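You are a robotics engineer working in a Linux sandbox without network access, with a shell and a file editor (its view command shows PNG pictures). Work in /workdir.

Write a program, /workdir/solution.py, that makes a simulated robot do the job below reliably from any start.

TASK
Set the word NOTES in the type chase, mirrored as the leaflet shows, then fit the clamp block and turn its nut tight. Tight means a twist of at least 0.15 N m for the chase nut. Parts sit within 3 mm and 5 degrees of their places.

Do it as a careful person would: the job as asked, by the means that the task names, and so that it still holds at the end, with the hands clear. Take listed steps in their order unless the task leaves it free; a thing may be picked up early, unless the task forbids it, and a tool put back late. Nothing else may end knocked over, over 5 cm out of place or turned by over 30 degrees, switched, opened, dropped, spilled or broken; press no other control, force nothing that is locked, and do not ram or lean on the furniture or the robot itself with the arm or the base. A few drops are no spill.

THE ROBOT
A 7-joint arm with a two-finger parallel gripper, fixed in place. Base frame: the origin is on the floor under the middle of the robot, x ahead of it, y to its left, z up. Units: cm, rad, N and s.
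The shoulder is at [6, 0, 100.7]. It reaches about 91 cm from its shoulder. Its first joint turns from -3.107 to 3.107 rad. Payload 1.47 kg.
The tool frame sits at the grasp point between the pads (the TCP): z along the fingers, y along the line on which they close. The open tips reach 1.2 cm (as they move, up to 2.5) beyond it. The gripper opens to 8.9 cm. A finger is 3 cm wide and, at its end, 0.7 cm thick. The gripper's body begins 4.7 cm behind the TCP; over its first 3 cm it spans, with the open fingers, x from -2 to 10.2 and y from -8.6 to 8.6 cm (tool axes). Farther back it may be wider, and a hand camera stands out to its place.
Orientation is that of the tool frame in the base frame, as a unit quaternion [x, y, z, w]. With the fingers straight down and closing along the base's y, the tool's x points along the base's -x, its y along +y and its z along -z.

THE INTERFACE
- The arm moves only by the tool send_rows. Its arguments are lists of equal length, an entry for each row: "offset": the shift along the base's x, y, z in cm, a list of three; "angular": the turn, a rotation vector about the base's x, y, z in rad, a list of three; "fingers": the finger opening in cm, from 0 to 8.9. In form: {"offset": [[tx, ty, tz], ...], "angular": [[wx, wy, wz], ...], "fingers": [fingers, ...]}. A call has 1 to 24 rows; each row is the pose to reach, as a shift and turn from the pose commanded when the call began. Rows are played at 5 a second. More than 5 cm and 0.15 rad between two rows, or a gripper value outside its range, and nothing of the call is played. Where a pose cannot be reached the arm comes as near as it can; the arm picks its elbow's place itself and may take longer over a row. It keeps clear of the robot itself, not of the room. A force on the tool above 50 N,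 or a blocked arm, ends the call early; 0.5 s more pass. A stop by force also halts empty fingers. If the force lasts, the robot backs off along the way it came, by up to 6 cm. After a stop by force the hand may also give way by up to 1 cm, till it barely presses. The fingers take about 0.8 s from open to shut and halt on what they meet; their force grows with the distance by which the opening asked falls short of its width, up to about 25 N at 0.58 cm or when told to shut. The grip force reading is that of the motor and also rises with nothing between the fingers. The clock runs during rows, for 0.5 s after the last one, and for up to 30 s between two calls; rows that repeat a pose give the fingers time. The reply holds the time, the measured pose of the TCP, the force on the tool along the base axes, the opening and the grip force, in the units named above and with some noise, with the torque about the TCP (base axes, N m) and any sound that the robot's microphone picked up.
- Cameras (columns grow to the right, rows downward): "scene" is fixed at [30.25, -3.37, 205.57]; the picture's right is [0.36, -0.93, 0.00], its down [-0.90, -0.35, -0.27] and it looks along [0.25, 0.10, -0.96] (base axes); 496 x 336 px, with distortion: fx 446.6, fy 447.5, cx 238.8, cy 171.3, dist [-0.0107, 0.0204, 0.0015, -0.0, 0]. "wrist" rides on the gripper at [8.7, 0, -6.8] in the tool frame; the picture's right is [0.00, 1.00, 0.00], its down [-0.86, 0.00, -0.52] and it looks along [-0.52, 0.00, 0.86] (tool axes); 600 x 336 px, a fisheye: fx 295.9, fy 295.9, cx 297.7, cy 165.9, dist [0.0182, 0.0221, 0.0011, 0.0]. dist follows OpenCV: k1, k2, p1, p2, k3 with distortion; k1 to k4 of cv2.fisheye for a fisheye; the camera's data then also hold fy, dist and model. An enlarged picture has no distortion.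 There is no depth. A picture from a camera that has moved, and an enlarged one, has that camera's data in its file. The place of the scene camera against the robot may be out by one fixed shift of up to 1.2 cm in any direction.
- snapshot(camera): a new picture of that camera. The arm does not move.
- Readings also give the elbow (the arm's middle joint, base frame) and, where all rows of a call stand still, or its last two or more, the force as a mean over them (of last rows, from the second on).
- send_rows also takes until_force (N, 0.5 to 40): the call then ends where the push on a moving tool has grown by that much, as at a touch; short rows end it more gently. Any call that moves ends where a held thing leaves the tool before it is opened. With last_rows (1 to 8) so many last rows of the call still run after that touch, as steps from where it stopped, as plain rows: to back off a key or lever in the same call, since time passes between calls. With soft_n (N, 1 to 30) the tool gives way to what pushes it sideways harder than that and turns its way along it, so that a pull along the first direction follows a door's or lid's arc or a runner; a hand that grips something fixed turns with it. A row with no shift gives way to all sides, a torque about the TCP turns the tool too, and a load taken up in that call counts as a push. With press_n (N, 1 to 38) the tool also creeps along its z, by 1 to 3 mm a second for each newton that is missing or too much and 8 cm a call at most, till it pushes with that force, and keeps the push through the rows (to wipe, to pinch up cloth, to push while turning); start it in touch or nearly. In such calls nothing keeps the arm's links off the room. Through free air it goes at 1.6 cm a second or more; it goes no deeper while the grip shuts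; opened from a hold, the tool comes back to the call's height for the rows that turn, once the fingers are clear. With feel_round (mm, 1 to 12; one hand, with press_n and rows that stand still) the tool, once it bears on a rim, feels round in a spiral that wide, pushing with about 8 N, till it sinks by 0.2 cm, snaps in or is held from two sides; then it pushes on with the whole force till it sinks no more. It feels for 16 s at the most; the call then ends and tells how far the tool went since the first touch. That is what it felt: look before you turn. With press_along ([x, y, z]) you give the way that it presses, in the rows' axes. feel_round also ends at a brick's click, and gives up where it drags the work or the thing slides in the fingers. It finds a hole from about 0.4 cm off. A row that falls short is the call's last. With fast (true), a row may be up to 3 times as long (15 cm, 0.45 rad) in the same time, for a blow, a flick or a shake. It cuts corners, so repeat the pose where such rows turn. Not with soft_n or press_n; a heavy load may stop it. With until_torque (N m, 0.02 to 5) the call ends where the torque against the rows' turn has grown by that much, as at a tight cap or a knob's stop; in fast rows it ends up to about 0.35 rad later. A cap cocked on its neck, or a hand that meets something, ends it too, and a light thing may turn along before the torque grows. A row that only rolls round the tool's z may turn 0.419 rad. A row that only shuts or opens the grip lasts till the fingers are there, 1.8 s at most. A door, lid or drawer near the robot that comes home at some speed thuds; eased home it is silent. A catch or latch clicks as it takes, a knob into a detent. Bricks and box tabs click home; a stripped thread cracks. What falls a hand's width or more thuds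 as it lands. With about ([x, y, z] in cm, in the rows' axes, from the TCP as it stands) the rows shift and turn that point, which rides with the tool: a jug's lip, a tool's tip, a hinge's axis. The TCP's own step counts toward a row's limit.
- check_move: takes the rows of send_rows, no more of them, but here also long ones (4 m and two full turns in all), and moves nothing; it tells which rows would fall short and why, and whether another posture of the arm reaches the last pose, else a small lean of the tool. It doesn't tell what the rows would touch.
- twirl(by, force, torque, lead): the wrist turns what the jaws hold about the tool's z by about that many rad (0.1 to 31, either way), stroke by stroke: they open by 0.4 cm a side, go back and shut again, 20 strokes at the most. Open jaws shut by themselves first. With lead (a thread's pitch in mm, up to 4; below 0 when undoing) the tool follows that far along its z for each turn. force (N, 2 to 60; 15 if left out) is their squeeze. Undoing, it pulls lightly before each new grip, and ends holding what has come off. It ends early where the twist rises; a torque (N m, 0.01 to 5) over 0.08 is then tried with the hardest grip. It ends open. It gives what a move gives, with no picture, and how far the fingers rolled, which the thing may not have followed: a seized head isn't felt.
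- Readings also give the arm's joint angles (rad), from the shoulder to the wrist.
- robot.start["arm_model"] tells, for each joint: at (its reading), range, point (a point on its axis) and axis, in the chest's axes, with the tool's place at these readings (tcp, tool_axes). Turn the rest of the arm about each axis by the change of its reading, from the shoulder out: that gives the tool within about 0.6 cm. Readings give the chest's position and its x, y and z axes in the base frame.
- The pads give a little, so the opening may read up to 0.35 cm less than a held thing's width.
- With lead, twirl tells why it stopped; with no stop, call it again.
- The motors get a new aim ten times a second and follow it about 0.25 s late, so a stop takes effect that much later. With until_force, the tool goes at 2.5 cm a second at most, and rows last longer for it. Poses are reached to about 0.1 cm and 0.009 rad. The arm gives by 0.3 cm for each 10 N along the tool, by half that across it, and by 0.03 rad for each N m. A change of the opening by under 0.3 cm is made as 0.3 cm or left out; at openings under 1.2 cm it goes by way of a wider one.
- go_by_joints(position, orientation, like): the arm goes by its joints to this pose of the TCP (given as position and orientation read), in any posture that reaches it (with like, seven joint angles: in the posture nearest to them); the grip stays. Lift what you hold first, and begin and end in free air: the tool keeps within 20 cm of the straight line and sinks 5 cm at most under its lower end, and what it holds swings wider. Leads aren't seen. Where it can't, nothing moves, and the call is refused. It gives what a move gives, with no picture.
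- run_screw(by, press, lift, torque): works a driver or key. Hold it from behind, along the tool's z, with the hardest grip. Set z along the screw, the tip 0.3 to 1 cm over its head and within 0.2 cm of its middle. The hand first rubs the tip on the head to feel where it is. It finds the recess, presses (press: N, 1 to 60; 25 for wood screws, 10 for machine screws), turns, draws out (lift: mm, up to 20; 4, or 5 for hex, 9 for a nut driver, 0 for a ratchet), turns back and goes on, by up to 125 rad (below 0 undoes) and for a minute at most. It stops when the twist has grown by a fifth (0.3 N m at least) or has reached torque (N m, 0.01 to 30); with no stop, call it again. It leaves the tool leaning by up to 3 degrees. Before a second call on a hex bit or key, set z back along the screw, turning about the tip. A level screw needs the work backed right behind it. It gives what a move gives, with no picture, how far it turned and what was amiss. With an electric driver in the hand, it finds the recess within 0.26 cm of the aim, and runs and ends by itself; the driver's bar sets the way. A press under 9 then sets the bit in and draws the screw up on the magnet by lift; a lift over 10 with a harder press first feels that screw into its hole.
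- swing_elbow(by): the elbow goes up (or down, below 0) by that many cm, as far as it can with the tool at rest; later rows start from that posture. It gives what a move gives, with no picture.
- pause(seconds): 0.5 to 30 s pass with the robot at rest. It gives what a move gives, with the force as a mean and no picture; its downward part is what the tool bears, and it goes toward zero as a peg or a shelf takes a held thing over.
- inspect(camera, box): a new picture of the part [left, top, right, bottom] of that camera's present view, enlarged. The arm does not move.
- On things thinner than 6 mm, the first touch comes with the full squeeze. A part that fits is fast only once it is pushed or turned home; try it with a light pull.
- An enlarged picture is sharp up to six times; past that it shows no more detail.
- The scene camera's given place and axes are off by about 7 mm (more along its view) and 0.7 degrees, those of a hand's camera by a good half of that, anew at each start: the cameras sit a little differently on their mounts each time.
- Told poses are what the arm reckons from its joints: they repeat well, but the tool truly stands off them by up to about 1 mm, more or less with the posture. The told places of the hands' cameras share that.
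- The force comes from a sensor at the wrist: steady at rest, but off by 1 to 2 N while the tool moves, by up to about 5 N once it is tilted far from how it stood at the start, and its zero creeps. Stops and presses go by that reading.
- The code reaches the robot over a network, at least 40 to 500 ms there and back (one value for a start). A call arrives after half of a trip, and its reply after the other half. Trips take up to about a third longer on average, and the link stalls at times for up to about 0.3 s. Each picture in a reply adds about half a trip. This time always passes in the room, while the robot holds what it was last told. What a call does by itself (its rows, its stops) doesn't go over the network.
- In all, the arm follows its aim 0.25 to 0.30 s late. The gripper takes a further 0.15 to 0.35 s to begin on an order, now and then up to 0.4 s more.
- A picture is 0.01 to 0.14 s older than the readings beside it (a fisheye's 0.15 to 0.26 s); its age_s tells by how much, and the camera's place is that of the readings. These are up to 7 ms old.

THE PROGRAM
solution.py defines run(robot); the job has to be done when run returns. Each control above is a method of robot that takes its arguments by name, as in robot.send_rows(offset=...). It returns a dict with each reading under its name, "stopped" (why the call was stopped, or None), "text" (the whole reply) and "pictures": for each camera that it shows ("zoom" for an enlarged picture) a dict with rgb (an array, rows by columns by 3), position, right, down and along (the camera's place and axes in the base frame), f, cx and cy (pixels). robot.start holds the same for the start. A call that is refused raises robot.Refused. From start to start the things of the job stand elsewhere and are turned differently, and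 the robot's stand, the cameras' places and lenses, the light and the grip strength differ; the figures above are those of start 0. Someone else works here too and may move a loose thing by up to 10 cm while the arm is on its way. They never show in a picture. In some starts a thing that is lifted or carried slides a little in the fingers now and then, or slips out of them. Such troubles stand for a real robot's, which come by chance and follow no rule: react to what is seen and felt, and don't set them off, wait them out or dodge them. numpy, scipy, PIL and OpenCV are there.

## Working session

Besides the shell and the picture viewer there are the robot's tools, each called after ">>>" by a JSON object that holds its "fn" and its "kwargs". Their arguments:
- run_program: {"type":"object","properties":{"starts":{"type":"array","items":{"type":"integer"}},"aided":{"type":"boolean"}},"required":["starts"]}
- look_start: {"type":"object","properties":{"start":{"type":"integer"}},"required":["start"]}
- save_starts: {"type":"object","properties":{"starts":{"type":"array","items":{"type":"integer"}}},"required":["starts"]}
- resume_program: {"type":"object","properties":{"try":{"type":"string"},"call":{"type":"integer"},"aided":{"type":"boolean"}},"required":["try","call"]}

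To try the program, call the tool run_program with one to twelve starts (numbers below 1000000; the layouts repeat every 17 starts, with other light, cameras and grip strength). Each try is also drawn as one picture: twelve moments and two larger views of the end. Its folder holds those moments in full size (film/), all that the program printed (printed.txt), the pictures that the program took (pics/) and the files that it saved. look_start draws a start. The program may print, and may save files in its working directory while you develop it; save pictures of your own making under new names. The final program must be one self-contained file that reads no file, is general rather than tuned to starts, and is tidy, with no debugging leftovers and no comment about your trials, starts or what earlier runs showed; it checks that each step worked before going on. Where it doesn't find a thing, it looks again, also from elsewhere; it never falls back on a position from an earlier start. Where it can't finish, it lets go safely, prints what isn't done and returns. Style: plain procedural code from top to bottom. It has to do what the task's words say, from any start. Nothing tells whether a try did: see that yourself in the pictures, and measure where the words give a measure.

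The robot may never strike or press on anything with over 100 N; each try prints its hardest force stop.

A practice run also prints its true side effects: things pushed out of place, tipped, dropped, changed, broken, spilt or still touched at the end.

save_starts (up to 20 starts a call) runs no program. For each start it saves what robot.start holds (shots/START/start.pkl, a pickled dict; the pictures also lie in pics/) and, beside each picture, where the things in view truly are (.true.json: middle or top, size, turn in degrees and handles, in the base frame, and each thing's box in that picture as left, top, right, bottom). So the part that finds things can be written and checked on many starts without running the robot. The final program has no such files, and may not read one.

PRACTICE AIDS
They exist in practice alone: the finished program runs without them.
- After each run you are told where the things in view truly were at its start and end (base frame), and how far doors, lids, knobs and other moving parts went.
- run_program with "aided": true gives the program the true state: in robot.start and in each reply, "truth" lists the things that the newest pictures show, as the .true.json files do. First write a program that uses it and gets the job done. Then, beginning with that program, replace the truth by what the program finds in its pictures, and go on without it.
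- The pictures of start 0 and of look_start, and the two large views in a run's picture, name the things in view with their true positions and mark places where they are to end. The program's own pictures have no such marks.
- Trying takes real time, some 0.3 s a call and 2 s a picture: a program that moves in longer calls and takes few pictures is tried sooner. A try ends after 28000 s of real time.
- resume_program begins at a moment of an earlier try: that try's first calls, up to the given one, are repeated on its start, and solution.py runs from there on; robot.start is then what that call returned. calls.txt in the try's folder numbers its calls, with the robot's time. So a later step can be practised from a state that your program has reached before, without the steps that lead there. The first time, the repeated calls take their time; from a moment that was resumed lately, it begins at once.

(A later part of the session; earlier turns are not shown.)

```bash
cd /workdir; cat src/f_work.py
```

```text
# ---------------------------------------------------------------- taking a part and putting it down

def between_pads(part, in_hand):
    """A part's pose in the hand once the pads have squared it up and centred it."""
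    if part is NUT:
        in_hand = in_hand @ flat((0, 0, 0), np.arctan2(-in_hand[1, 0], in_hand[1, 1]))
    across = max([*in_hand[:3, :3].T, *-in_hand[:3, :3].T], key=lambda axis: axis[1])
    middle = apply(in_hand, part.middle)
    return shifted(leaned(in_hand, middle, np.cross(across, (0, 1, 0))), (0, -middle[1], 0))


def best_rest(part, in_hand):
    """How a part held like this is best put down: the turns that it then still needs, and that way to lie."""
    for turns, rest in RESTS[part]:
        hand = rest @ inv(in_hand)
        if hand[2, 2] < -0.39 and abs(hand[2, 1]) < 0.2 and apply(hand, HAND_CORNERS)[:, 2].min() > 0.1:
            return turns, rest
    return np.inf, max((rest for _, rest in RESTS[part]), key=lambda rest: -(rest @ inv(in_hand))[2, 2])


def seating_grips(job, part, pose):
    """Poses of the hand, each with the part's width, in which it can take the part straight to its seat."""
    chase = job.places[CHASE]
    if part is NUT:
        yaws = yaw_of(chase) + np.array(sorted(np.arange(-3, 3.1, 0.25), key=abs))
        hands = [hand_at(apply(pose, (0, 0, NUT_GRIP)), yaw) for yaw in yaws]
    else:
        place = (part.boxes[0][0] + 1.75, 0, TIP + (1.4 if part is BLOCK else 1.3))
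        hands = [pose @ hand_at(place, yaw) for yaw in (0, np.pi)]
        hands = [hand for hand in hands if possible(job, chase @ SEATS[part] @ inv(pose) @ hand, 2, part, 0.02)]
    return [(hand, 2 * part.boxes[0][3] + (0.28 if part is NUT else 0)) for hand in
            (within_reach(job, hand) for hand in hands) if lean_of(hand) < 0.065 and upright(pose)]


def other_grips(part, pose):
    """Every other way to take the part by two opposite faces, those first that help most to stand it up."""
    low, high = np.array(part.boxes[0][0::2]), np.array(part.boxes[0][1::2])
    shifts = [frame((aside, 0, depth - TIP))
              for aside, depth in product(np.arange(-2.2, 2.3, 0.2), np.arange(-0.9, 1.1, 0.15))]
    floor, grips = lowest(part, pose), []
    sides = [(pose @ flat((0, 0, 0), spin), 1) for spin in np.arange(8) * np.pi / 8] if part is NUT else \
        [(pose, axis) for axis in range(3)]
    for (spun, axis), sign, tilt in product(sides, (1, -1), (0, 0.25, -0.25, 0.5, -0.5, 1.12)):
        x, y, z = sign * spun[:3, axis]
        if abs(z) > (0.2 if part is NUT else 0.6):
            continue
        centred = hand_at(apply(pose, part.middle), np.arctan2(-x, y)) @ frame(turn=(-np.arcsin(z), 0, 0))
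        centred = centred @ frame(turn=(0, tilt, 0))
        for hand in centred @ shifts:
            pad = apply(inv(spun) @ hand, PAD)
            area = ((pad > low) & (pad < high)).all(1).sum() * PAD_CELL ** 2
            if area > 0.2 and apply(hand, HAND_CORNERS)[:, 2].min() > floor + 0.25:
                off_middle = abs(apply(inv(hand), apply(pose, part.middle))[0])
                cost = 20 * best_rest(part, inv(hand) @ spun)[0] + min(abs(tilt), 0.5) + 3 * abs(z) + 0.3 * off_middle
                grips.append((cost + 2 / min(area, 2), hand, high[axis] - low[axis] + (0.28 if part is NUT else 0)))
    return [grip[1:] for grip in sorted(grips, key=lambda grip: grip[0]) if grip[0] < np.inf]


def plan_grip(job, part):
    """The pose of the hand and the opening for taking the part."""
    pose = job.places[part]
    for gap_wanted, margin in ((0.55, 0.15), (0.25, 0.04)):
        for choose in (lambda: seating_grips(job, part, pose), lambda: other_grips(part, pose)):
            for hand, width in choose():
                if possible(job, hand, width + 2 * gap_wanted, margin=margin):
                    return hand, width + 2 * gap_wanted
    raise Stuck("there is no room to take the " + part.name)


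def look_closely(job, part):
    """Checks that the part is where it was seen, and fixes its pose."""
    pose, others = job.places[part], [(other, was) for other, was in things(job, part) if other is not TRAY]
    middle = apply(pose, part.middle)
    picture = take_picture(job, around(part, pose, 1.4))
    if part in TYPES.values() and upright(pose):
        guesses = [guess for rival in loose(job, TYPES.values()) for guess in turned(rival, pose, middle, 4)]
    else:
        guesses = [(part, leaned(pose, middle, yaw * UP)) for yaw in (0, -0.04, 0.04, -0.08, 0.08)]
    share, found, seen = best_fit(guesses, picture, 0.8, 0.07, others)
    if found is not part or share < (0.7 if part in TYPES.values() and upright(pose) else 0.55):
        return False
    level = job.table + TRAY_FLOOR * (abs(apply(inv(job.places[TRAY]), middle)[:2]) < (10.5, 7)).all()
    if gap(seen, at_level(picture, part, seen, level))[0] < 0.35:
        seen = at_level(picture, part, seen, level)
    if part in TWO_WAY_TYPES and upright(pose) and seen[:3, 1] @ job.letters_up < 0:
        seen = seen @ flat((0, 0, 0), np.pi)
    job.places[part] = seen
    return True


def look_in_hand(job, picture=None):
    """Sees how the part lies between the fingers. Tells whether that could be made out."""
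    part = job.held
    if picture is None:
        picture = take_picture(job, around(part, job.hand @ job.in_hand, 1.4))
    hand, expected = picture.hand, picture.hand @ job.in_hand
    along_part = abs(job.in_hand[:3, :3].T)
    slack = np.r_[along_part @ (0.1, 0.1, 0.002), along_part @ (0.05, 0.001, 0.05)]
    merit, pose = share, _ = fit(part, expected, picture, slack)
    pads = apply(hand, (0, 0, TIP - 0.4))
    guesses = [(part, leaned(expected, pads, turn * hand[:3, 1])) for turn in np.arange(-0.6, 0.61, 0.05)]
    for _, guess in slide(guesses, picture, 1.2, 0.06, axes=hand[:3, :3].T[::2])[:3]:
        slid_share, slid = fit(part, guess, picture, (0.2, 0.2, 0.2, 0.06, 0.06, 0.06))
        distance, angle = gap(slid, expected)
        slid_merit = slid_share - 0.04 - 0.1 * min(distance + 2 * angle, 1.5)
        if slid_merit > merit:
            merit, share, pose = slid_merit, slid_share, slid
    if share > 0.6:
        job.in_hand = inv(hand) @ pose
        picture.held = [(part, pose)]
    return share > 0.6


def pick_up(job, part):
    """Finds the part and lifts it. Tells whether it is in the hand."""
    search(job, part)
    planned, opening = plan_grip(job, part)
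    job.opening = opening + 1
    hovers = [within_reach(job, shifted(planned, height * UP)) for height in (2.6, 4, 6)]
    travel(job, next((hover for hover in hovers if possible(job, hover, job.opening, margin=0.6)), hovers[-1]))
    if not look_closely(job, part):
        print("The", part.name, "is not where it was seen.")
        lose(job, part)
        return False
    hand, opening = plan_grip(job, part)
    if gap(planned, hand)[1] > 0.3:
        job.opening = opening
        travel(job, within_reach(job, shifted(hand, 2.6 * UP)))
    job.opening = opening
    move(job, within_reach(job, shifted(hand, (job.aim[2, 3] - hand[2, 3]) * UP)))
    if not move(job, hand, 0.5, until_force=4) and gap(job.hand, hand)[0] < 0.35:
        rise(job, 0.15)
    if gap(job.hand, hand)[0] < 0.5:
        set_fingers(job, 0)
    if not (job.opening == 0 and job.width > 0.9):
        print("The fingers did not get the", part.name + ".")
        set_fingers(job, opening)
        rise(job, 4)
        lose(job, part)
        return False
    job.held, job.in_hand = part, between_pads(part, inv(job.hand) @ job.places.pop(part))
    job.sure.pop(part)
    rise(job, 2.5)
    return True


def let_go(job):
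    job.held = None
    set_fingers(job, job.width + 1.0)


def free_spots(job):
    """Places on the bare table with room round them and in easy reach, best first."""
    places = job.ground[::8, ::8].reshape(-1, 3) * (1, 1, 0) + job.table * UP
    clearance = np.min([norm((places - pose[:3, 3])[:, :2], axis=1) - part.radius for part, pose in things(job)], 0)
    off_reach = (abs(norm(places[:, :2] - job.shoulder[:2], axis=1) - 50) - 6).clip(0)
    way = norm(places[:, :2] - job.hand[:2, 3], axis=1)
    merit = clearance.clip(max=13) + table_margin(job, places).clip(max=12) - 0.5 * off_reach - 0.15 * way
    fit_for_use = (clearance > 4) & (table_margin(job, places) > 4)
    return places[fit_for_use][np.argsort(-merit[fit_for_use])]


def put_down(job):
    """Puts the part on the bare table, as upright as this grip allows and turned so that the next grip is easy."""
    part = job.held
    rest = best_rest(part, job.in_hand)[1]
    pivot_axis = (rest @ inv(job.in_hand))[:3, 1] if abs(rest[2, 2]) > 0.95 else np.cross(rest[:3, 2], UP)
    tried = []
    for spot, flip in product(free_spots(job), (0, np.pi)):
        pose = flat(spot, bearing(job, spot) - np.arctan2(pivot_axis[1], pivot_axis[0]) + flip) @ rest
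        hand = pose @ inv(job.in_hand)
        if len(tried) == 3 or any(norm(spot - other) < 8 for other in tried):
            continue
        if possible(job, shifted(hand, 2 * UP), job.width + 1, margin=1):
            tried.append(spot)
            travel(job, shifted(hand, 1.0 * UP))
            if not move(job, shifted(hand, -0.8 * UP), 0.25, until_force=3) and gap(job.hand, hand)[0] < 1.5:
                note_place(job, part, pose, 1)
                job.letters_up = pose[:3, 1]
                let_go(job)
                rise(job, 2.5)
                return
    raise Stuck("there is no free place for the " + part.name)


# ---------------------------------------------------------------- putting it into the chase

def nut_heading(job):
    """The hand's heading along the chase that leaves the last joint more room to turn."""
    chase = job.places[CHASE]
    return min(yaw_of(chase) + np.array([0, np.pi]), key=lambda yaw: (
        abs(last_joint(job, hand_at(chase[:3, 3], yaw))) + 0.8 * (1 - np.cos(yaw - yaw_of(chase)))))


def seat_pose(job, x=0.0, y=0.0, height=None):
    """The pose of the hand that holds the part at its seat, or off it."""
    seat = SEATS[job.held]
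    seat = job.places[CHASE] @ shifted(seat, (x, y, 0 if height is None else height - seat[2, 3]))
    hand = seat @ inv(job.in_hand)
    return leaned(hand, seat[:3, 3], (nut_heading(job) - yaw_of(hand)) * UP) if job.held is NUT else hand


def can_seat(job):
    hand = seat_pose(job)
    return hand[2, 2] < -0.985 and possible(job, hand, job.width, margin=0.02)


def height_in_chase(job):
    return (inv(job.places[CHASE]) @ job.hand @ job.in_hand)[2, 3]


def chase_in_picture(job, picture):
    """Checks that the chase is where it was, and trims its pose to this view."""
    chase = job.places[CHASE]
    others = [(part, pose) for part, pose in things(job, CHASE) if part is not TRAY] + picture.held
    slid = slide([(CHASE, chase)], picture, 0.6, 0.06, others)[0][1]
    share, seen = max((fit(CHASE, start, picture, (0.05, 0.1, 0.003, 0, 0, 0.005), others) for start in (chase, slid)),
                      key=lambda entry: entry[0])
    if share > 0.55:
        job.places[CHASE] = seen
    return share > 0.55


def hover_over_seat(job, lead):
    """Brings the part over its seat and sees it and the chase in one picture. Tells whether all is fit to go on."""
    for _ in range(3):
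        travel(job, seat_pose(job, lead, 0, carry_height(job) - job.table))
        picture = take_picture(job, apply(job.places[CHASE] @ SEATS[job.held], corners((-4.5, 4, -3.2, 3.2, -1, 5.5))))
        if not look_in_hand(job, picture):
            return False
        if chase_in_picture(job, picture):
            return can_seat(job)
        print("The chase is not where it was seen.")
        lose(job, CHASE)
        measure_chase(job)
    return False


def insert(job):
    """Lowers the part onto its seat, feeling for the way in. Tells whether it got there."""
    part = job.held
    is_type = part in TYPES.values()
    lead, mouth = 0.0 if part is NUT else 0.3, (CHANNEL_TOP if is_type else STUD_TOP) + 0.3
    if not hover_over_seat(job, lead):
        return False
    move(job, seat_pose(job, lead, 0, CARRY_HEIGHT - 0.4))
    if move(job, seat_pose(job, lead, 0, mouth), 0.4, until_force=4):
        lag = job.places[CHASE][:3, :2].T @ (job.aim[:3, 3] - job.hand[:3, 3])
        aside = [(lead, y) for y in (0, 0.1, -0.1, 0.2, -0.2)] if is_type else \
            [(0, 0), *arc((0, 0), 0.13, 0, 270, 4), *arc((0, 0), 0.24, 45, 315, 4)]
        for x, y in aside + lag:
            move(job, seat_pose(job, x, y, mouth), 0.3, until_force=4)
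            move(job, shifted(seat_pose(job, x, y), -0.5 * UP), 0.2, until_force=4)
            if height_in_chase(job) < SEATS[part][2, 3] + (0.45 if is_type else 0.24):
                return True
            rise(job, mouth - height_in_chase(job))
    rise(job, CARRY_HEIGHT - height_in_chase(job))
    return False


def off_seat(job, part, pose):
    """Whether a pose lies off the part's seat by more than it may."""
    offset = inv(job.places[CHASE] @ SEATS[part]) @ pose
    turn = 0 if part is NUT else abs(wrap(yaw_of(offset) * 2) / 2 if part in TWO_WAY_TYPES else yaw_of(offset))
    return norm(offset[:2, 3]) > 0.22 or abs(offset[2, 3]) > 0.3 or turn > 0.06 or not upright(offset)


def check_seated(job, part):
    """Looks at the seat, and notes the part if it stands there or near."""
    picture = take_picture(job, around(part, job.places[CHASE] @ SEATS[part], 2.5))
    chase_in_picture(job, picture)
    seat = job.places[CHASE] @ SEATS[part]
    share, _, pose = best_fit([(part, seat)], picture, 0.6, 0.06, things(job))
    if abs(pose[2, 3] - seat[2, 3]) < 0.25:
        pose = at_level(picture, part, pose, seat[2, 3])
    note_place(job, part, pose, share)
    if share < 0.6:
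        lose(job, part)


def set_part(job, part):
    """Gets one part to its seat, wherever and however it lies."""
    job.letters_up, failures = job.places[TRAY][:3, 1], 0
    for _ in range(16):
        try:
            if not job.held:
                if CHASE not in job.sure:
                    measure_chase(job)
                search(job, part)
                if not off_seat(job, part, job.places[part]):
                    job.seated[part] = inv(job.places[CHASE]) @ job.places.pop(part)
                    return
                if not pick_up(job, part):
                    continue
            if not (look_in_hand(job) and can_seat(job)) or failures == 2:
                put_down(job)
                if failures:
                    measure_chase(job)
                failures = 0
            elif insert(job):
                if part in TYPES.values():
                    rise(job, 0.06)
                    move(job, shifted(job.aim, -0.65 * job.places[CHASE][:3, 0]), 0.06, until_force=2.5)
                let_go(job)
                rise(job, 3.0)
                check_seated(job, part)
            else:
                failures += 1
        except Slipped:
            print("The", part.name, "has slipped out of the fingers.")
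            set_fingers(job, 3)
            lose(job, part)
    raise Stuck("the " + part.name + " would not go in")


# ---------------------------------------------------------------- the nut

def twist_now(job):
    """The torque about the vertical, as a mean of a few readings."""
    return np.mean([job.robot.pause(seconds=0.5)["moment"][2] for _ in range(4)])


def turn_nut_tight(job):
    """Runs the nut down in strokes, then turns on in small steps until the twist is there. Gives the twist."""
    stud = job.places[CHASE] @ flat((*job.seated[NUT][:2, 3], SEATS[NUT][2, 3]), 0)
    top = hand_at(apply(stud, (0, 0, NUT_GRIP)), nut_heading(job))
    angle, turns, twist = 0.0, 0.0, 0.0

    def at(roll, more=0.0):
        return top @ frame((0, 0, NUT_PITCH * min(turns + more / (2 * np.pi), 7)), (0, 0, roll))

    def free_roll(sign):
        rolls = sign * np.arange(0, 1.6, 0.04)
        blocked = [not possible(job, shifted(at(roll), -0.6 * UP), 3.0, NUT, 0.05) for roll in rolls[1:]]
        return rolls[(blocked + [True]).index(True)]

    def go_back():
        back = angle - (angle - first) // (np.pi / 4) * (np.pi / 4)
        set_fingers(job, 3.0)
        play(job, [at(roll) for roll in np.linspace(angle, back, 9)[1:]] + [at(back)] * 2)
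        return back

    first, last = free_roll(-1), free_roll(1)
    job.opening = 3.4
    if not (travel(job, shifted(top, 3 * UP)) and move(job, top, 0.5, until_force=4)):
        raise Stuck("the fingers cannot get round the nut")
    while turns < 10 and twist < TIGHT + 0.03:
        angle = go_back()
        set_fingers(job, 0)
        if job.width < 2:
            raise Stuck("the nut has come off the stud")
        rolls = np.linspace(angle, last, int((last - angle) / 0.2) + 2)[1:]
        runs_free = play(job, [at(roll, roll - angle) for roll in rolls], until_torque=0.1)
        reached = wrap(yaw_of(top) - yaw_of(job.aim))
        angle, turns = reached, turns + (reached - angle) / (2 * np.pi)
        if not runs_free:
            start = angle = go_back()
            at_rest = twist_now(job)
            set_fingers(job, 0)
            while twist < TWIST_WANTED and angle < min(last, start + 0.7):
                angle += 0.035
                play(job, [at(angle)] * 2)
                twist = max(twist, twist_now(job) - at_rest)
            turns += (angle - start) / (2 * np.pi)
    let_go(job)
    rise(job, 4)
    job.seated[NUT] = frame((STUD_X, 0, SEATS[BLOCK][2, 3] + TONGUE_TOP))
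    return twist


# ---------------------------------------------------------------- the job

def misplaced(job):
    """The parts that a last look does not show at their seats."""
    measure_chase(job)
    chase = job.places[CHASE]
    pictures = side_views(job, around(CHASE, chase, 1.0), yaw_of(chase) + np.array([0, 3.1, 0.8, -0.8]), 1)
    wrong = []
    for part, seat in job.seated.items():
        for picture in pictures:
            share, _, pose = best_fit([(part, chase @ seat)], picture, 0.4, 0.06, things(job, part))
            if share < 0.5 or gap(at_level(picture, part, pose, (chase @ seat)[2, 3]), chase @ seat)[0] > 0.3:
                wrong.append(part)
    return wrong


def stand_clear(job):
    """Puts down what is still in the hand and lifts the hand away from the work."""
    try:
        if job.held:
            put_down(job)
    except (Stuck, Slipped, job.robot.Refused):
        move(job, shifted(job.aim, (job.table - job.aim[2, 3]) * UP), 0.5, until_force=3)
    let_go(job) if job.width < 3 else None
    rise(job, max(job.table + 20 - job.aim[2, 3], 0))


def begin(robot):
    job = SimpleNamespace(robot=robot, opening=8.9, held=None, in_hand=None, places={}, sure={}, hints={}, seated={},
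                          lens=as_picture(robot.start["pictures"]["wrist"]), correction=np.eye(4), lookouts=0,
                          shoulder=np.add(robot.start["chest position"], robot.start["arm_model"]["point"][1]),
                          leaflet=None, paper=False, wood=False)
    note(job, robot.start)
    job.aim = job.hand
    job.table = job.shoulder[2] - 25
    eye, along = (np.array(robot.start["pictures"]["scene"][key]) for key in ("position", "along"))
    job.middle = (eye + along * (job.table - eye[2]) / along[2])[:2]
    return job


def run(robot):
    job, twist = begin(robot), 0.0
    try:
        look_around(job)
        for part in SEATS:
            set_part(job, part)
        twist = turn_nut_tight(job)
        for part in misplaced(job):
            del job.seated[part]
    except (Stuck, robot.Refused) as trouble:
        print("Stopped:", trouble)
    stand_clear(job)
    left = [f"the {part.name} is not in its place" for part in SEATS if part not in job.seated]
    if twist < TIGHT:
        left.append("the nut is not tight")
    print("Not done: " + "; ".join(left) if left else f"{WORD} is set and clamped; the nut took {twist:.2f} N m.")
```

```bash
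cd /workdir; cat src/e_search.py; cat dev/u.py dev/v1.py; ls runs | tail -12
```

```text
# ---------------------------------------------------------------- finding things

def top_view(picture, middle, span, cell):
    """The picture laid out on a level square: its points, their log colours, and which are seen."""
    line = np.arange(-span, span, cell)
    ground = middle + np.dstack([*np.meshgrid(line, line), np.zeros((len(line),) * 2)])
    colour = cv2.remap(picture.rgb, project(picture, ground).astype(np.float32), None, cv2.INTER_LINEAR)
    seen = in_sight(picture, ground.reshape(-1, 3)).reshape(ground.shape[:2])
    return ground, np.log(colour.astype(np.float32) + 4), seen


def table_height(pictures):
    """The height at which two pictures taken from different places show the same pattern."""
    def likeness(height):
        middle = np.array([*pictures[0].eye[:2, 3], height])
        _, colours, seen = zip(*(top_view(picture, middle, 30, 0.5) for picture in pictures))
        both = cv2.erode(np.uint8(seen[0] & seen[1]), np.ones((9, 9))) > 0
        a, b = (np.tanh(30 * (cv2.GaussianBlur(c, (0, 0), 1) - cv2.GaussianBlur(c, (0, 0), 3)))[both, 1]
                for c in colours)
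        return (a * b).sum() / (both.sum() + 500)
    rough = max(pictures[0].eye[2, 3] - np.arange(25, 65, 0.7), key=likeness)
    return max(rough + np.arange(-0.6, 0.7, 0.15), key=likeness)


def table_map(job, picture):
    """A top view sorted by warmth of colour: brass is warmer than the wood, steel and paper are colder."""
    ground, colour, seen = top_view(picture, np.array([*job.middle, job.table + 0.3]), 70, CELL)
    seen &= norm(ground[..., :2] - picture.eye[:2, 3], axis=2) < 1.3 * (picture.eye[2, 3] - job.table)
    seen = ndimage.binary_erosion(seen, iterations=4)
    warmth = cv2.blur(colour[..., 0] - colour[..., 2], (3, 3))
    level = np.percentile(warmth[seen], 80)
    wood = seen & (abs(warmth - level) < 0.3)
    local = cv2.medianBlur(np.uint8(np.clip(np.where(wood, warmth, level) * 150, 0, 255)), 31) / 150
    cold = seen & (warmth < local - 0.4)
    light = colour[..., 1] > np.median(colour[..., 1][wood]) - 0.2
    return SimpleNamespace(ground=ground, seen=seen, wood=wood, excess=(warmth - local) * seen, cold=cold,
                           paper=cold & light, among_wood=ndimage.uniform_filter(wood * 1.0, round(11 / CELL)) > 0.3)


def patches(mask, smallest, largest):
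    """The connected patches of a map's mask whose area in square cm lies in this range, largest first."""
    _, labels, stats, _ = cv2.connectedComponentsWithStats(np.uint8(ndimage.binary_opening(mask, np.ones((3, 3)))))
    areas = stats[:, cv2.CC_STAT_AREA] * CELL ** 2
    return [labels == k for k in np.argsort(-areas) if k > 0 and smallest < areas[k] < largest]


def add_to_map(job, view):
    """Adds a view to the map of the table, and reads the leaflet's lower front edge off that map."""
    job.ground = view.ground
    job.paper = job.paper | view.paper
    job.wood = job.wood | ndimage.binary_erosion(view.wood, iterations=2)
    best = 0
    for patch in patches(job.paper & ~job.wood, 40, np.inf):
        outline = cv2.convexHull(np.float32(view.ground[patch][:, :2]))
        outline = cv2.approxPolyDP(outline, 0.6, True)[:, 0]
        for a, b in zip(outline, np.roll(outline, -1, axis=0)):
            middle, length = (a + b) / 2, norm(b - a)
            inward = np.array([a[1] - b[1], b[0] - a[0]]) / (length + 1e-9)
            merit = length * (inward @ outward(job, middle)[:2]) ** 3
            column, row = np.round((middle - 2 * inward - view.ground[0, 0, :2]) / CELL).astype(int) % len(patch)
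            if length > 20 and merit > best and job.wood[row, column]:
                best = merit
                job.leaflet = flat((*middle, job.table), np.arctan2(inward[1], inward[0]))
                job.leaflet_half = max(length / 2, LEAFLET_WIDTH - length / 2)


def uncovered(view, picture, known):
    """The cells of a map that none of these things covers."""
    bare = in_sight(picture, view.ground.reshape(-1, 3), known + picture.held)
    return ndimage.binary_erosion(bare.reshape(view.seen.shape), iterations=3)


def brass_spots(job, view, picture):
    """The places of small things warmer in colour than the wood and not yet recognised, strongest first."""
    known = [(part, pose) for part, pose in things(job) if part in BRASS and (part in job.sure or part in job.seated)]
    strength = ndimage.uniform_filter(view.excess.clip(0, 0.7) * uncovered(view, picture, known), round(2.2 / CELL))
    strength = ndimage.gaussian_filter(strength, 0.4 / CELL)
    peaks = (strength == ndimage.maximum_filter(strength, round(3.2 / CELL))) & (strength > 0.1) & view.among_wood
    peaks &= norm(view.ground[..., :2] - picture.eye[:2, 3], axis=2) < 0.9 * (picture.eye[2, 3] - job.table)
    return list(view.ground[peaks][np.argsort(-strength[peaks])])


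def steel_spots(view, mask, smallest, largest):
    """The places of the patches of this size that lie on the table and wholly in view."""
    rim = ~ndimage.binary_erosion(view.seen)
    return [view.ground[patch].mean(0) for patch in patches(mask, smallest, largest)
            if view.among_wood[patch].mean() > 0.5 and not rim[patch].any()]


def turned(part, pose, pivot, count):
    return [(part, leaned(pose, pivot, yaw * UP)) for yaw in np.arange(count) * 2 * np.pi / count]


def loose(job, parts):
    return [part for part in parts if part not in job.seated and part is not job.held]


def note_place(job, part, pose, share):
    """Keeps where a part has been seen, and forgets whatever was believed to stand there."""
    for other, was in list(job.places.items()):
        if other in RESTS and norm(apply(was, other.middle) - apply(pose, part.middle)) < 1:
            del job.places[other]
            job.sure.pop(other, None)
    job.places[part], job.sure[part] = pose, share


def lose(job, part):
    """Gives up a part's place; the loose parts round it have to be recognised anew."""
    if part in job.places:
        job.hints[part] = [apply(job.places[part], part.middle)]
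    if part is not CHASE:
        job.places.pop(part, None)
    for doubted in (part, *RESTS):
        job.sure.pop(doubted, None)


def recognise(job, place, parts):
    """Enlarges the view of a place and notes which of these parts stands upright there, if any."""
    reach = max(part.radius for part in parts)
    picture = take_picture(job, place + corners((-reach - 3, reach + 3, -reach - 3, reach + 3, 0, 2)))
    pose = frame((*place[:2], job.table + (0.25 if reach < 2 else 0)))
    guesses = [guess for part in parts
               for guess in turned(part, pose, place, 1 if part is NUT else 40 if reach < 2 else 90)]
    span, step = (2.4, 0.2) if CHASE in parts else (1.6, 0.13) if BLOCK in parts else (1.1, 0.12)
    share, part, pose = best_fit(guesses, picture, span, step, picture.held)
    needed = 0.55 if part is CHASE else np.interp(norm(picture.eye[:3, 3] - place), (30, 45), (0.75, 0.6))
    if share > max(needed, job.sure.get(part, 0)):
        note_place(job, part, pose, share)


def lookout(job, heading, radius, height=15):
    """A pose of the hand over the table, with its camera looking down from this height over the shoulder."""
    hand = hand_at((0, 0, 0), heading + np.pi, 0.66)
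    camera = job.shoulder + (radius * np.cos(heading), radius * np.sin(heading), height)
    return shifted(hand, camera - (hand @ MOUNT)[:3, 3])


def next_lookout(job):
    azimuth, radius = LOOKOUTS[job.lookouts % len(LOOKOUTS)]
    job.lookouts += 1
    return lookout(job, bearing(job, job.middle) + azimuth, radius)


def lookout_over(job, place):
    for radius in np.arange(max(norm(place[:2] - job.shoulder[:2]) - 3, 34), 30, -3):
        hand = lookout(job, bearing(job, place), radius, job.table + 28 - job.shoulder[2])
        if possible(job, hand, 8.9, margin=1):
            break
    return hand


def survey(job, hand):
    """Looks over the table from this pose and notes what it recognises. Gives the other spots of brass and steel."""
    if not job.held:
        job.opening = 8.9
    travel(job, hand)
    picture = take_picture(job)
    view = table_map(job, picture)
    add_to_map(job, view)
    for place in steel_spots(view, view.cold, 50, 260):
        if CHASE not in job.sure:
            recognise(job, place, [CHASE])
    chase = [(part, pose) for part, pose in things(job) if part is CHASE]
    steel = steel_spots(view, view.cold & uncovered(view, picture, chase), 4, 40)
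    for place in steel:
        if loose(job, [BLOCK]) and BLOCK not in job.sure:
            recognise(job, place, [BLOCK])
    tried = []
    for _ in range(2):
        for place in brass_spots(job, view, picture):
            if loose(job, BRASS) and all(norm(place - other) > 0.7 for other in tried):
                recognise(job, place, loose(job, BRASS))
                tried.append(place)
    return brass_spots(job, view, picture), steel, picture


def any_way_up(job, part, place, ways, pictures):
    """The best pose that the pictures give for a part near this place, from these ways for it to lie."""
    others = [(other, pose) for other, pose in things(job, part) if other is not TRAY]
    on_chase = (abs(apply(inv(job.places[CHASE]), place)[:2]) < (11, 5)).all()
    levels = (0.4, 2.6, 4.4) if on_chase else (0.25,)
    span, step, count = (3.2, 0.2, 64) if part is BLOCK else (2.4, 0.15, 32)
    guesses = [guess for level in levels for way in ways
               for guess in turned(part, shifted(way, (*place[:2], job.table + level)), place, count)]

    def free(pose):
        middle = apply(pose, part.middle)
        return all(norm(apply(was, other.middle) - middle) > 1.1 for other, was in others if other in RESTS)

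    results = [(-np.inf, 0.0, guesses[0][1])]
    for picture, other_picture in zip(pictures, pictures[1:] + pictures[:1]):
        for pose in [pose for _, pose in slide(guesses, picture, span, step, picture.held) if free(pose)][:4]:
            pose = climb(part, pose, picture, others)
            ray = sight_line(picture, part, pose)
            axes = np.array([ray, 0.1 * unit(np.cross(ray, sight_line(other_picture, part, pose)))])
            pose = slide([(part, pose)], other_picture, 2.0, 0.08, others, axes)[0][1]
            results.append(judge(part, pose, pictures, others))
    pose = max(results, key=lambda result: result[0])[2]
    turns = [] if part is BLOCK else [(np.pi, 0, 0)] if part is NUT else Rotation.create_group("O").as_rotvec()
    for turn in turns:
        results.append(judge(part, pose @ leaned(np.eye(4), part.middle, turn), pictures, others))
    return max((result for result in results if free(result[2])), key=lambda result: result[0], default=results[0])[1:]


def examine(job, part, place):
    """Looks at a place from three sides for a part that may have fallen over or lean on something."""
    reach = part.radius + 3.5
    points = np.array([*place[:2], job.table]) + corners((-reach, reach, -reach, reach, 0, 4))
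    job.opening = 8.9
    pictures = side_views(job, points, bearing(job, place) + np.pi + np.array([2.1, 0, -2.1, -1.2, 1.2]), 3)
    if len(pictures) < 2:
        return
    aslant = [lying(part, np.radians(turn)) @ flat((0, 0, 0), yaw) for turn in ((45, 0, 0), (90, 45, 0), (135, 0, 0))
              for yaw in np.arange(1 if part is NUT else 4) * np.pi / 2]
    share, pose = any_way_up(job, part, place, [rest for _, rest in RESTS[part]], pictures)
    if share < 0.75:
        share, pose = max((share, pose), any_way_up(job, part, place, aslant, pictures), key=lambda result: result[0])
    if share > 0.55:
        level = nearest_rest(part, pose)[1]
        note_place(job, part, level if gap(level, pose)[1] < 0.1 else pose, share)


def search(job, part):
    """Finds a part: first round the places where it was last, then from one lookout after another."""
    kind = 1 if part is BLOCK else 0
    for hint in job.hints.pop(part, []):
        if part not in job.sure:
            spots = survey(job, lookout_over(job, hint))[kind]
            for place in [spot for spot in spots if norm(spot[:2] - hint[:2]) < 15][:3] + [hint]:
                if part not in job.sure and part is not CHASE:
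                    examine(job, part, place)
    spots = []
    for _ in LOOKOUTS:
        if part not in job.sure:
            found = survey(job, next_lookout(job))[kind]
            spots += [spot for spot in found[:2] if all(norm(spot - other) > 3 for other in spots)]
    for place in spots:
        if part not in job.sure and part is not CHASE and table_margin(job, place) > 1:
            examine(job, part, place)
    if part not in job.sure:
        raise Stuck("the " + part.name + " is nowhere to be seen")


def table_margin(job, places):
    """How far these places lie from the edge of the table, as far as it has been seen."""
    top = ndimage.binary_fill_holes(ndimage.binary_closing(job.wood, iterations=6))
    cells = np.round((np.asarray(places)[..., :2] - job.ground[0, 0, :2]) / CELL).astype(int).clip(0, len(top) - 1)
    return CELL * ndimage.distance_transform_edt(top)[cells[..., 1], cells[..., 0]]


def measure_chase(job):
    """Fixes the chase's pose from two close views. As it stands level, they also show the camera's pitch."""
    for _ in range(4):
        search(job, CHASE)
        chase, others = job.places[CHASE], [(part, pose) for part, pose in things(job, CHASE) if part is not TRAY]
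        pictures = side_views(job, around(CHASE, chase, 1.0), yaw_of(chase) + np.array([0.8, -0.8, 2.4, -2.4, 0, 3.1]), 2)
        guesses = [(CHASE, chase @ flat((0, 0, z), yaw)) for z in (-0.5, 0, 0.5) for yaw in (-0.02, 0, 0.02)]
        fits = [best_fit(guesses, picture, 0.8, 0.08, others + picture.held, 2) for picture in pictures]
        seen = [(picture, pose) for picture, (share, _, pose) in zip(pictures, fits) if share > 0.6]
        if seen:
            break
        lose(job, CHASE)
    else:
        raise Stuck("the chase cannot be made out")
    tilts, shown = [], []
    for picture, pose in seen:
        tilted = fit(CHASE, pose, picture, (0.3, 0.3, 0.3, 0.03, 0.03, 0.03), others + picture.held)[1]
        tilts.append(turn_of(inv(pose) @ tilted)[1])
        shown.append(pose[:3, 1] @ picture.hand[:3, 1])
    pitch = np.dot(tilts, shown) / (np.dot(shown, shown) + 0.05)
    job.correction = inv(MOUNT) @ leaned(MOUNT @ job.correction, (0, 0, TIP - 0.5), (0, -pitch, 0))
    poses = []
    for picture, pose in seen:
        before, picture.eye = picture.eye, picture.told @ job.correction
        pose = picture.eye @ inv(before) @ pose
        poses.append(fit(CHASE, flat(pose[:3, 3], yaw_of(pose)), picture, (0.3, 0.3, 0.3, 0, 0, 0.02),
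                         others + picture.held, (0.2, 0.12, 0.08, 0.05, 0.035, 0.035))[1])
    job.places[CHASE] = mean_pose(poses)
    job.table = job.places[CHASE][2, 3]
    if TRAY in job.places:
        job.places[TRAY][2, 3] = job.table


def find_tray(job, pictures):
    """The types stand in the tray, all turned the same way; its rim is looked for round them."""
    poses = [job.places[part] for part in TYPES.values() if part in job.places]
    up = sum(job.places[TYPES[letter]][:3, 1] for letter in "TE")
    yaw = np.median([wrap(2 * (yaw_of(pose) - np.arctan2(-up[0], up[1]))) / 2 for pose in poses])
    guess = flat((*np.mean([pose[:2, 3] for pose in poses], 0), job.table), np.arctan2(-up[0], up[1]) + yaw)
    picture = max(pictures, key=lambda picture: in_sight(picture, apply(guess, TRAY.points)).sum())
    share, _, pose = best_fit([(TRAY, guess @ flat((0, 0, 0), turn)) for turn in (-0.02, 0, 0.02)], picture, 2.5, 0.2)
    job.places[TRAY] = at_level(picture, TRAY, pose, job.table) if share > 0.6 else guess


def look_around(job):
    """Takes the hand over the table, finds the table's height and then everything on it."""
    rise(job, job.shoulder[2] + 12 - job.aim[2, 3])
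    heading = bearing(job, job.middle)
    goal = lookout(job, heading, 50)
    try:
        note(job, job.robot.go_by_joints(position=goal[:3, 3].tolist(), like=[heading, 0, 0, 1.7, 0, 1.2, 0],
                                         orientation=Rotation.from_matrix(goal[:3, :3]).as_quat().tolist()))
        job.aim = goal
    except job.robot.Refused:
        travel(job, goal)
    calibrated = calibrate(job)
    pictures = [take_picture(job)]
    move(job, lookout(job, heading, 36))
    if not calibrated:
        calibrate(job)
    job.table = table_height(pictures + [take_picture(job)]) - 0.4
    pictures = [survey(job, next_lookout(job))[2] for _ in range(3)]
    for part in (CHASE, *SEATS):
        search(job, part)
    find_tray(job, pictures)
    measure_chase(job)
import pickle,time,glob,sys
exec(''.join(open(f).read() for f in sorted(glob.glob('/workdir/src/*.py'))))
np.set_printoptions(precision=3,suppress=True,linewidth=200)
def draw(pic,items,others=(),gamma=1,k=1):
    im=cv2.resize((255*(pic.rgb[:,:,::-1]/255.)**gamma).astype('u1'),None,fx=k,fy=k,interpolation=cv2.INTER_CUBIC)
    for part,pose in items:
        for q in visible_edges(part,pose,pic,others)[1]: cv2.circle(im,tuple(np.round(((q+.5)*k-.5)*8).astype(int)),5,(0,0,255),-1,shift=3)
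    return im
def fat(d):
    d=dict(held=[],**{k:v for k,v in d.items() if k!="held"})
    p=SimpleNamespace(**d); p.tone=16*np.sqrt(p.rgb.astype(np.float32)); return p
def load(s):
    D=pickle.load(open(glob.glob(f'/workdir/runs/01[34]_start{s}/e9.pkl')[0],'rb'))
    D['wide']=[fat(d) for d in D['wide']]; D['chase']=[fat(d) for d in D['chase']]; D['zoom']=[(n,fat(d)) for n,d in D['zoom']]
    return D
def tpose(t,z): return flat((*t['centre'][:2],z),np.radians(t['yaw']))
LEAF={0:(93.2,.1,-91),1:(91.9,-4.7,-89),2:(76.8,-.7,-89),3:(95.6,5.7,-91),4:(87.5,-22.7,-92),5:(83.2,-.9,-76),6:(86,-3.3,-89),7:(86,-3.7,-91),8:(96.5,-3.7,-93),9:(91.2,-6.9,-94),10:(85.2,-4,-88),11:(64.8,61.5,-48),12:(81.4,8.9,-74),13:(82.5,-2.8,-92),14:(80.2,1.6,-88),15:(87.8,-5.9,-91),16:(84.7,-.4,-91)}
def PK(r,_c={}):
    if r not in _c: _c[r]=pickle.load(open(glob.glob(f'/workdir/runs/{r}*/pics.pkl')[0],'rb'))
    return _c[r]
def drawm(pic,part,pose,others=(),gamma=.6,w=520):
    k=w/pic.rgb.shape[1]
    im=cv2.resize((255*(pic.rgb[:,:,::-1]/255.)**gamma).astype('u1'),None,fx=k,fy=k,interpolation=cv2.INTER_CUBIC)
    e=edge_errors(part,pose,pic,.035,others)
    for q,r in zip(visible_edges(part,pose,pic,others)[1],e): cv2.circle(im,tuple(np.round(((q+.5)*k-.5)*8).astype(int)),8,(0,255,0) if abs(r[0])<r[2] else (0,0,255),-1,shift=3)
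    return im
def sheet(ims,cols,out='/tmp/a.png'):
    h=max(i.shape[0] for i in ims);w=max(i.shape[1] for i in ims); ims=[cv2.copyMakeBorder(i,0,h-i.shape[0],0,w-i.shape[1],0) for i in ims]
    while len(ims)%cols: ims.append(ims[0]*0)
    cv2.imwrite(out,np.vstack([np.hstack(ims[i:i+cols]) for i in range(0,len(ims),cols)]))
exec(open('/workdir/dev/u.py').read())
# usage: v1.py out cols width run:idx ...
out,cols,w=sys.argv[1],int(sys.argv[2]),int(sys.argv[3])
ims=[];C={}
for a in sys.argv[4:]:
    r,i=a.split(':')
    if r not in C: C[r]=pickle.load(open(glob.glob(f'/workdir/runs/{r}*/pics.pkl')[0],'rb'))
    im=C[r][int(i)]['rgb'][:,:,::-1]
    k=w/max(im.shape[1],im.shape[0]*1.3)
    im=cv2.resize(im,None,fx=k,fy=k,interpolation=cv2.INTER_AREA)
    c=np.zeros((int(w/1.3)+2,w+2,3),'u1'); c[:im.shape[0],:im.shape[1]]=im
    cv2.putText(c,a,(4,14),0,.45,(0,255,0),1); ims.append(c)
while len(ims)%cols: ims.append(ims[0]*0)
cv2.imwrite(out,np.vstack([np.hstack(ims[i:i+cols]) for i in range(0,len(ims),cols)]))
016_start17
016_start20
016_start21
016_start25
016_start28
016_start29
017_start17
017_start25
017_start28
017_start29
017_start4
017_start8
```

```bash
cd /workdir; cat src/c_fit.py
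```

```text
# ---------------------------------------------------------------- laying a model over a picture

def project(picture, points):
    """The pixels of points given in the base frame."""
    x, y, z = np.moveaxis(apply(inv(picture.eye), points), -1, 0)
    if picture.fisheye is None:
        scale = 1 / np.maximum(z, 1e-3)
    else:
        radius = np.hypot(x, y) + 1e-9
        angle = np.arctan2(radius, z)
        scale = angle * np.polyval([*picture.fisheye[::-1], 1], np.minimum(angle, 1.5) ** 2) / radius
    return np.stack([x, y], -1) * (picture.f * scale)[..., None] + picture.centre


def hidden(points, eye, boxes):
    """Which points one of the boxes hides from the eye."""
    covered = np.zeros(len(points), bool)
    rays = eye - points + 1e-9
    for box in boxes:
        near = (np.array(box[0::2]) + 0.06 - points) / rays
        far = (np.array(box[1::2]) - 0.06 - points) / rays
        covered |= np.minimum(near, far).max(1).clip(0) < np.maximum(near, far).min(1).clip(max=1)
    return covered


def in_sight(picture, points, others=()):
    """Which points lie in the picture, behind neither the hand nor another part."""
    pixels = project(picture, points)
    seen = ((pixels > 4) & (pixels < np.array(picture.tone.shape[1::-1]) - 5)).all(1)
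    for boxes, pose in picture.shades + [(part.boxes, pose) for part, pose in others]:
        back = inv(pose)
        seen &= ~hidden(apply(back, points), apply(back, picture.eye[:3, 3]), boxes)
    return seen


def visible_edges(part, pose, picture, others):
    """The model points in view, their pixels, and the unit normals of their edges in the picture."""
    eye = apply(inv(pose), picture.eye[:3, 3])
    faced = (np.einsum("nkj,nj->nk", part.facing, eye - part.points) > 0).any(1)
    index = np.flatnonzero(faced & ~hidden(part.points, eye, part.boxes))
    index = index[in_sight(picture, apply(pose, part.points[index]), others)]
    pixels, ahead, aside = (project(picture, apply(pose, part.points[index] + 0.01 * shift))
                            for shift in (0, part.tangent[index], part.bright[index]))
    normals = (ahead - pixels)[:, ::-1] * (1, -1)
    normals /= norm(normals, axis=1)[:, None] + 1e-12
    normals *= np.where(((aside - pixels) * normals).sum(1) < 0, -1, 1)[:, None]
    return index, pixels, normals


def px_per_cm(picture, pose):
    return picture.f / norm(picture.eye[:3, 3] - pose[:3, 3])


def edge_offsets(picture, pixels, normals, one_way, reach):
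    """For each point, how many px along its normal the best edge within reach lies (nan: none)."""
    steps = np.arange(-np.ceil(reach) - 3, np.ceil(reach) + 3.1, 0.5)
    sideways = normals[:, None, None, ::-1] * (1, -1) * np.arange(-2, 3)[:, None]
    grid = (pixels[:, None, None] + steps[:, None, None] * normals[:, None, None] + sideways).astype(np.float32)
    grid = grid.reshape(len(pixels), -1, 2)
    profile = cv2.remap(picture.tone, grid, None, cv2.INTER_CUBIC, borderMode=cv2.BORDER_REPLICATE)
    profile = profile.reshape(len(pixels), len(steps), 5, 3).mean(2)
    slope = 2 * ndimage.gaussian_filter1d(profile, 1.4, axis=1, order=1)
    strength = norm(slope, axis=2) * ((slope.sum(2) > 0) | ~one_way[:, None])
    before, at, after = strength[:, :-2], strength[:, 1:-1], strength[:, 2:]
    peak = (at > before) & (at >= after) & (at > picture.faint) & (abs(steps[1:-1]) <= reach)
    merit = peak * np.sqrt(at) * np.exp(-2 * (steps[1:-1] / reach) ** 2)
    best = np.arange(len(pixels)), merit.argmax(1)
    fine = 0.25 * (before[best] - after[best]) / np.minimum(before[best] - 2 * at[best] + after[best], -1e-6)
    return np.where(merit[best] > 0, steps[1:-1][best[1]] + fine, np.nan)


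def edge_errors(part, pose, picture, reach, others):
    """How many px each edge point in view lies off the picture's edges, and how a shift or turn changes that."""
    index, pixels, normals = visible_edges(part, pose, picture, others)
    if len(index) < 25:
        return np.full(1, np.nan), np.zeros((1, 6))
    rates = [((project(picture, apply(pose @ nudge, part.points[index])) - pixels) * normals).sum(1) * 1e3
             for nudge in NUDGES]
    return edge_offsets(picture, pixels, normals, part.bright[index].any(1), reach), np.column_stack(rates)


def fit(part, pose, picture, slack, others=(), reaches=(0.12, 0.08, 0.05, 0.035, 0.035)):
    """Draws the pose onto the picture's edges. Gives the share of edge points that are met, and the pose.

    slack is how far the pose may be off: three shifts and three turns along the part's own axes.
    """
    start, twist, scale = pose, np.zeros(6), px_per_cm(picture, pose)
    firmness = 1 / np.maximum(slack, 1e-5) ** 2
    for reach in np.maximum(np.multiply(reaches, scale), 1.5):
        offsets, rates = edge_errors(part, pose, picture, reach, others)
        offsets, rates, step = offsets[np.isfinite(offsets)], rates[np.isfinite(offsets)], np.zeros(6)
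        for _ in range(6):
            weights = 0.3 / (1 + ((offsets - rates @ step) / (0.3 * reach)) ** 2)
            step = np.linalg.solve(rates.T * weights @ rates + np.diag(firmness),
                                   rates.T * weights @ offsets - firmness * twist)
        twist += step
        pose = start @ frame(twist[:3], twist[3:])
    offsets = edge_errors(part, pose, picture, max(0.07 * scale, 2.0), others)[0]
    return np.mean(np.nan_to_num(np.exp(-(offsets / max(0.05 * scale, 1.3)) ** 4))), pose


def slide(guesses, picture, span, step, others=(), axes=np.eye(3)[:2]):
    """Shifts each guess, a part with a pose, along two axes to where it meets most edges. Best first."""
    blur = max(0.6 * step * px_per_cm(picture, guesses[0][1]), 0.8)
    smooth = cv2.GaussianBlur(picture.tone, (0, 0), blur)
    gx, gy = (cv2.Sobel(smooth, cv2.CV_32F, k, 1 - k) * (blur / 8) for k in (1, 0))
    tensor = np.dstack([(gx * gx).sum(2), 2 * (gx * gy).sum(2), (gy * gy).sum(2)])
    line = np.arange(-span, span + step / 2, step)
    shifts = np.stack(np.meshgrid(line, line), -1).reshape(-1, 2)
    ranked = []
    for part, pose in guesses:
        index, pixels, normals = visible_edges(part, pose, picture, others)
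        if len(index) < 25:
            ranked.append((0.0, part, pose))
            continue
        some = slice(None, None, len(index) // 200 + 1)
        points, pixels, (nx, ny) = apply(pose, part.points[index[some]]), pixels[some], normals[some].T
        rates = np.stack([project(picture, points + axis / 10) - pixels for axis in axes]) * 10
        seen = cv2.remap(tensor, (pixels + np.tensordot(shifts, rates, 1)).astype(np.float32), None, cv2.INTER_LINEAR)
        nx, ny = nx.astype(np.float32), ny.astype(np.float32)
        across = seen[..., 0] * (3 * nx * nx - 2) + seen[..., 1] * (3 * nx * ny) + seen[..., 2] * (3 * ny * ny - 2)
        strength = np.sqrt(np.maximum(across, 0))
        merit = (strength / (strength + 6)).mean(1)
        ranked.append((merit.max(), part, shifted(pose, shifts[merit.argmax()] @ axes)))
    return [entry[1:] for entry in sorted(ranked, key=lambda entry: -entry[0])]


def sight_line(picture, part, pose):
    return unit(apply(pose, part.middle) - picture.eye[:3, 3])


def at_level(picture, part, pose, level):
    """The pose moved along the line of sight until the part rests at this height."""
    ray = sight_line(picture, part, pose)
    return shifted(pose, ray * (level - lowest(part, pose)) / ray[2])


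def best_fit(guesses, picture, span, step, others=(), count=5):
    """Of many guesses at what lies on a level surface, and how, the best: its share, part and pose."""
    fits = []
    for part, pose in slide(guesses, picture, span, step, others)[:count]:
        turn = 0 if part is NUT and abs(pose[2, 2]) > 0.9 else 0.7 * step / part.radius
        near = [(part, leaned(shifted(pose, depth * sight_line(picture, part, pose)), pose[:3, 3], yaw * UP))
                for depth in (-0.3, 0, 0.3) for yaw in {-turn, 0, turn}]
        pose = slide(near, picture, step + 0.15, step / 2.5, others)[0][1]
        share, pose = fit(part, pose, picture, (0.3, 0.3, 0.3, *(2 * turn * abs(pose[2, :3]))), others)
        fits.append((share, part, pose))
    return max(fits, key=lambda entry: entry[0])


def climb(part, pose, picture, others):
    """Turns a rough pose about every axis, and moves it in depth, for as long as it meets more edges."""
    for step in (0.25, 0.25, 0.25, 0.12, 0.12, 0.06):
        middle, ray = apply(pose, part.middle), sight_line(picture, part, pose)
        near = [leaned(pose, middle, sign * step / part.radius * axis) for axis in np.eye(3) for sign in (-1, 1)]
        near += [shifted(pose, depth * step * ray) for depth in (-5, 0, 5)]
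        pose = slide([(part, guess) for guess in near], picture, step + 0.1, step / 3, others)[0][1]
    return pose


def judge(part, pose, pictures, others):
    """Fits a pose to several pictures. Gives the edge points met less those missed, the share met, and the pose."""
    shares, poses = zip(*(fit(part, slide([(part, pose)], picture, 0.3, 0.06, others)[0][1], picture,
                              (0.1, 0.1, 0.1, 0.06, 0.06, 0.06), others) for picture in pictures))
    counts = np.array([len(visible_edges(part, seen, picture, others)[0]) for seen, picture in zip(poses, pictures)])
    met = counts * shares
    return 2 * met.sum() - counts.sum(), met.sum() / (counts.sum() + 1), mean_pose(poses, met + 1)


def as_picture(data, correction=None):
    """A camera's reply made ready for use; correction is what the hand camera's place is off by."""
    told = frame(data["position"])
    told[:3, :3] = Rotation.from_matrix(np.stack([data["right"], data["down"], data["along"]], 1)).as_matrix()
    tone = 16 * np.sqrt(data["rgb"].astype(np.float32))
    grain = np.median(abs(np.diff(cv2.blur(tone, (2, 5)), axis=1)))
    return SimpleNamespace(
        rgb=data["rgb"], tone=tone, faint=2.5 + 3 * grain, f=data["f"], centre=np.array([data["cx"], data["cy"]]),
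        fisheye=data["dist"] if data.get("model") == "fisheye" else None, shades=[], held=[],
        told=told, eye=told if correction is None else told @ correction, hand=told @ inv(MOUNT))
```

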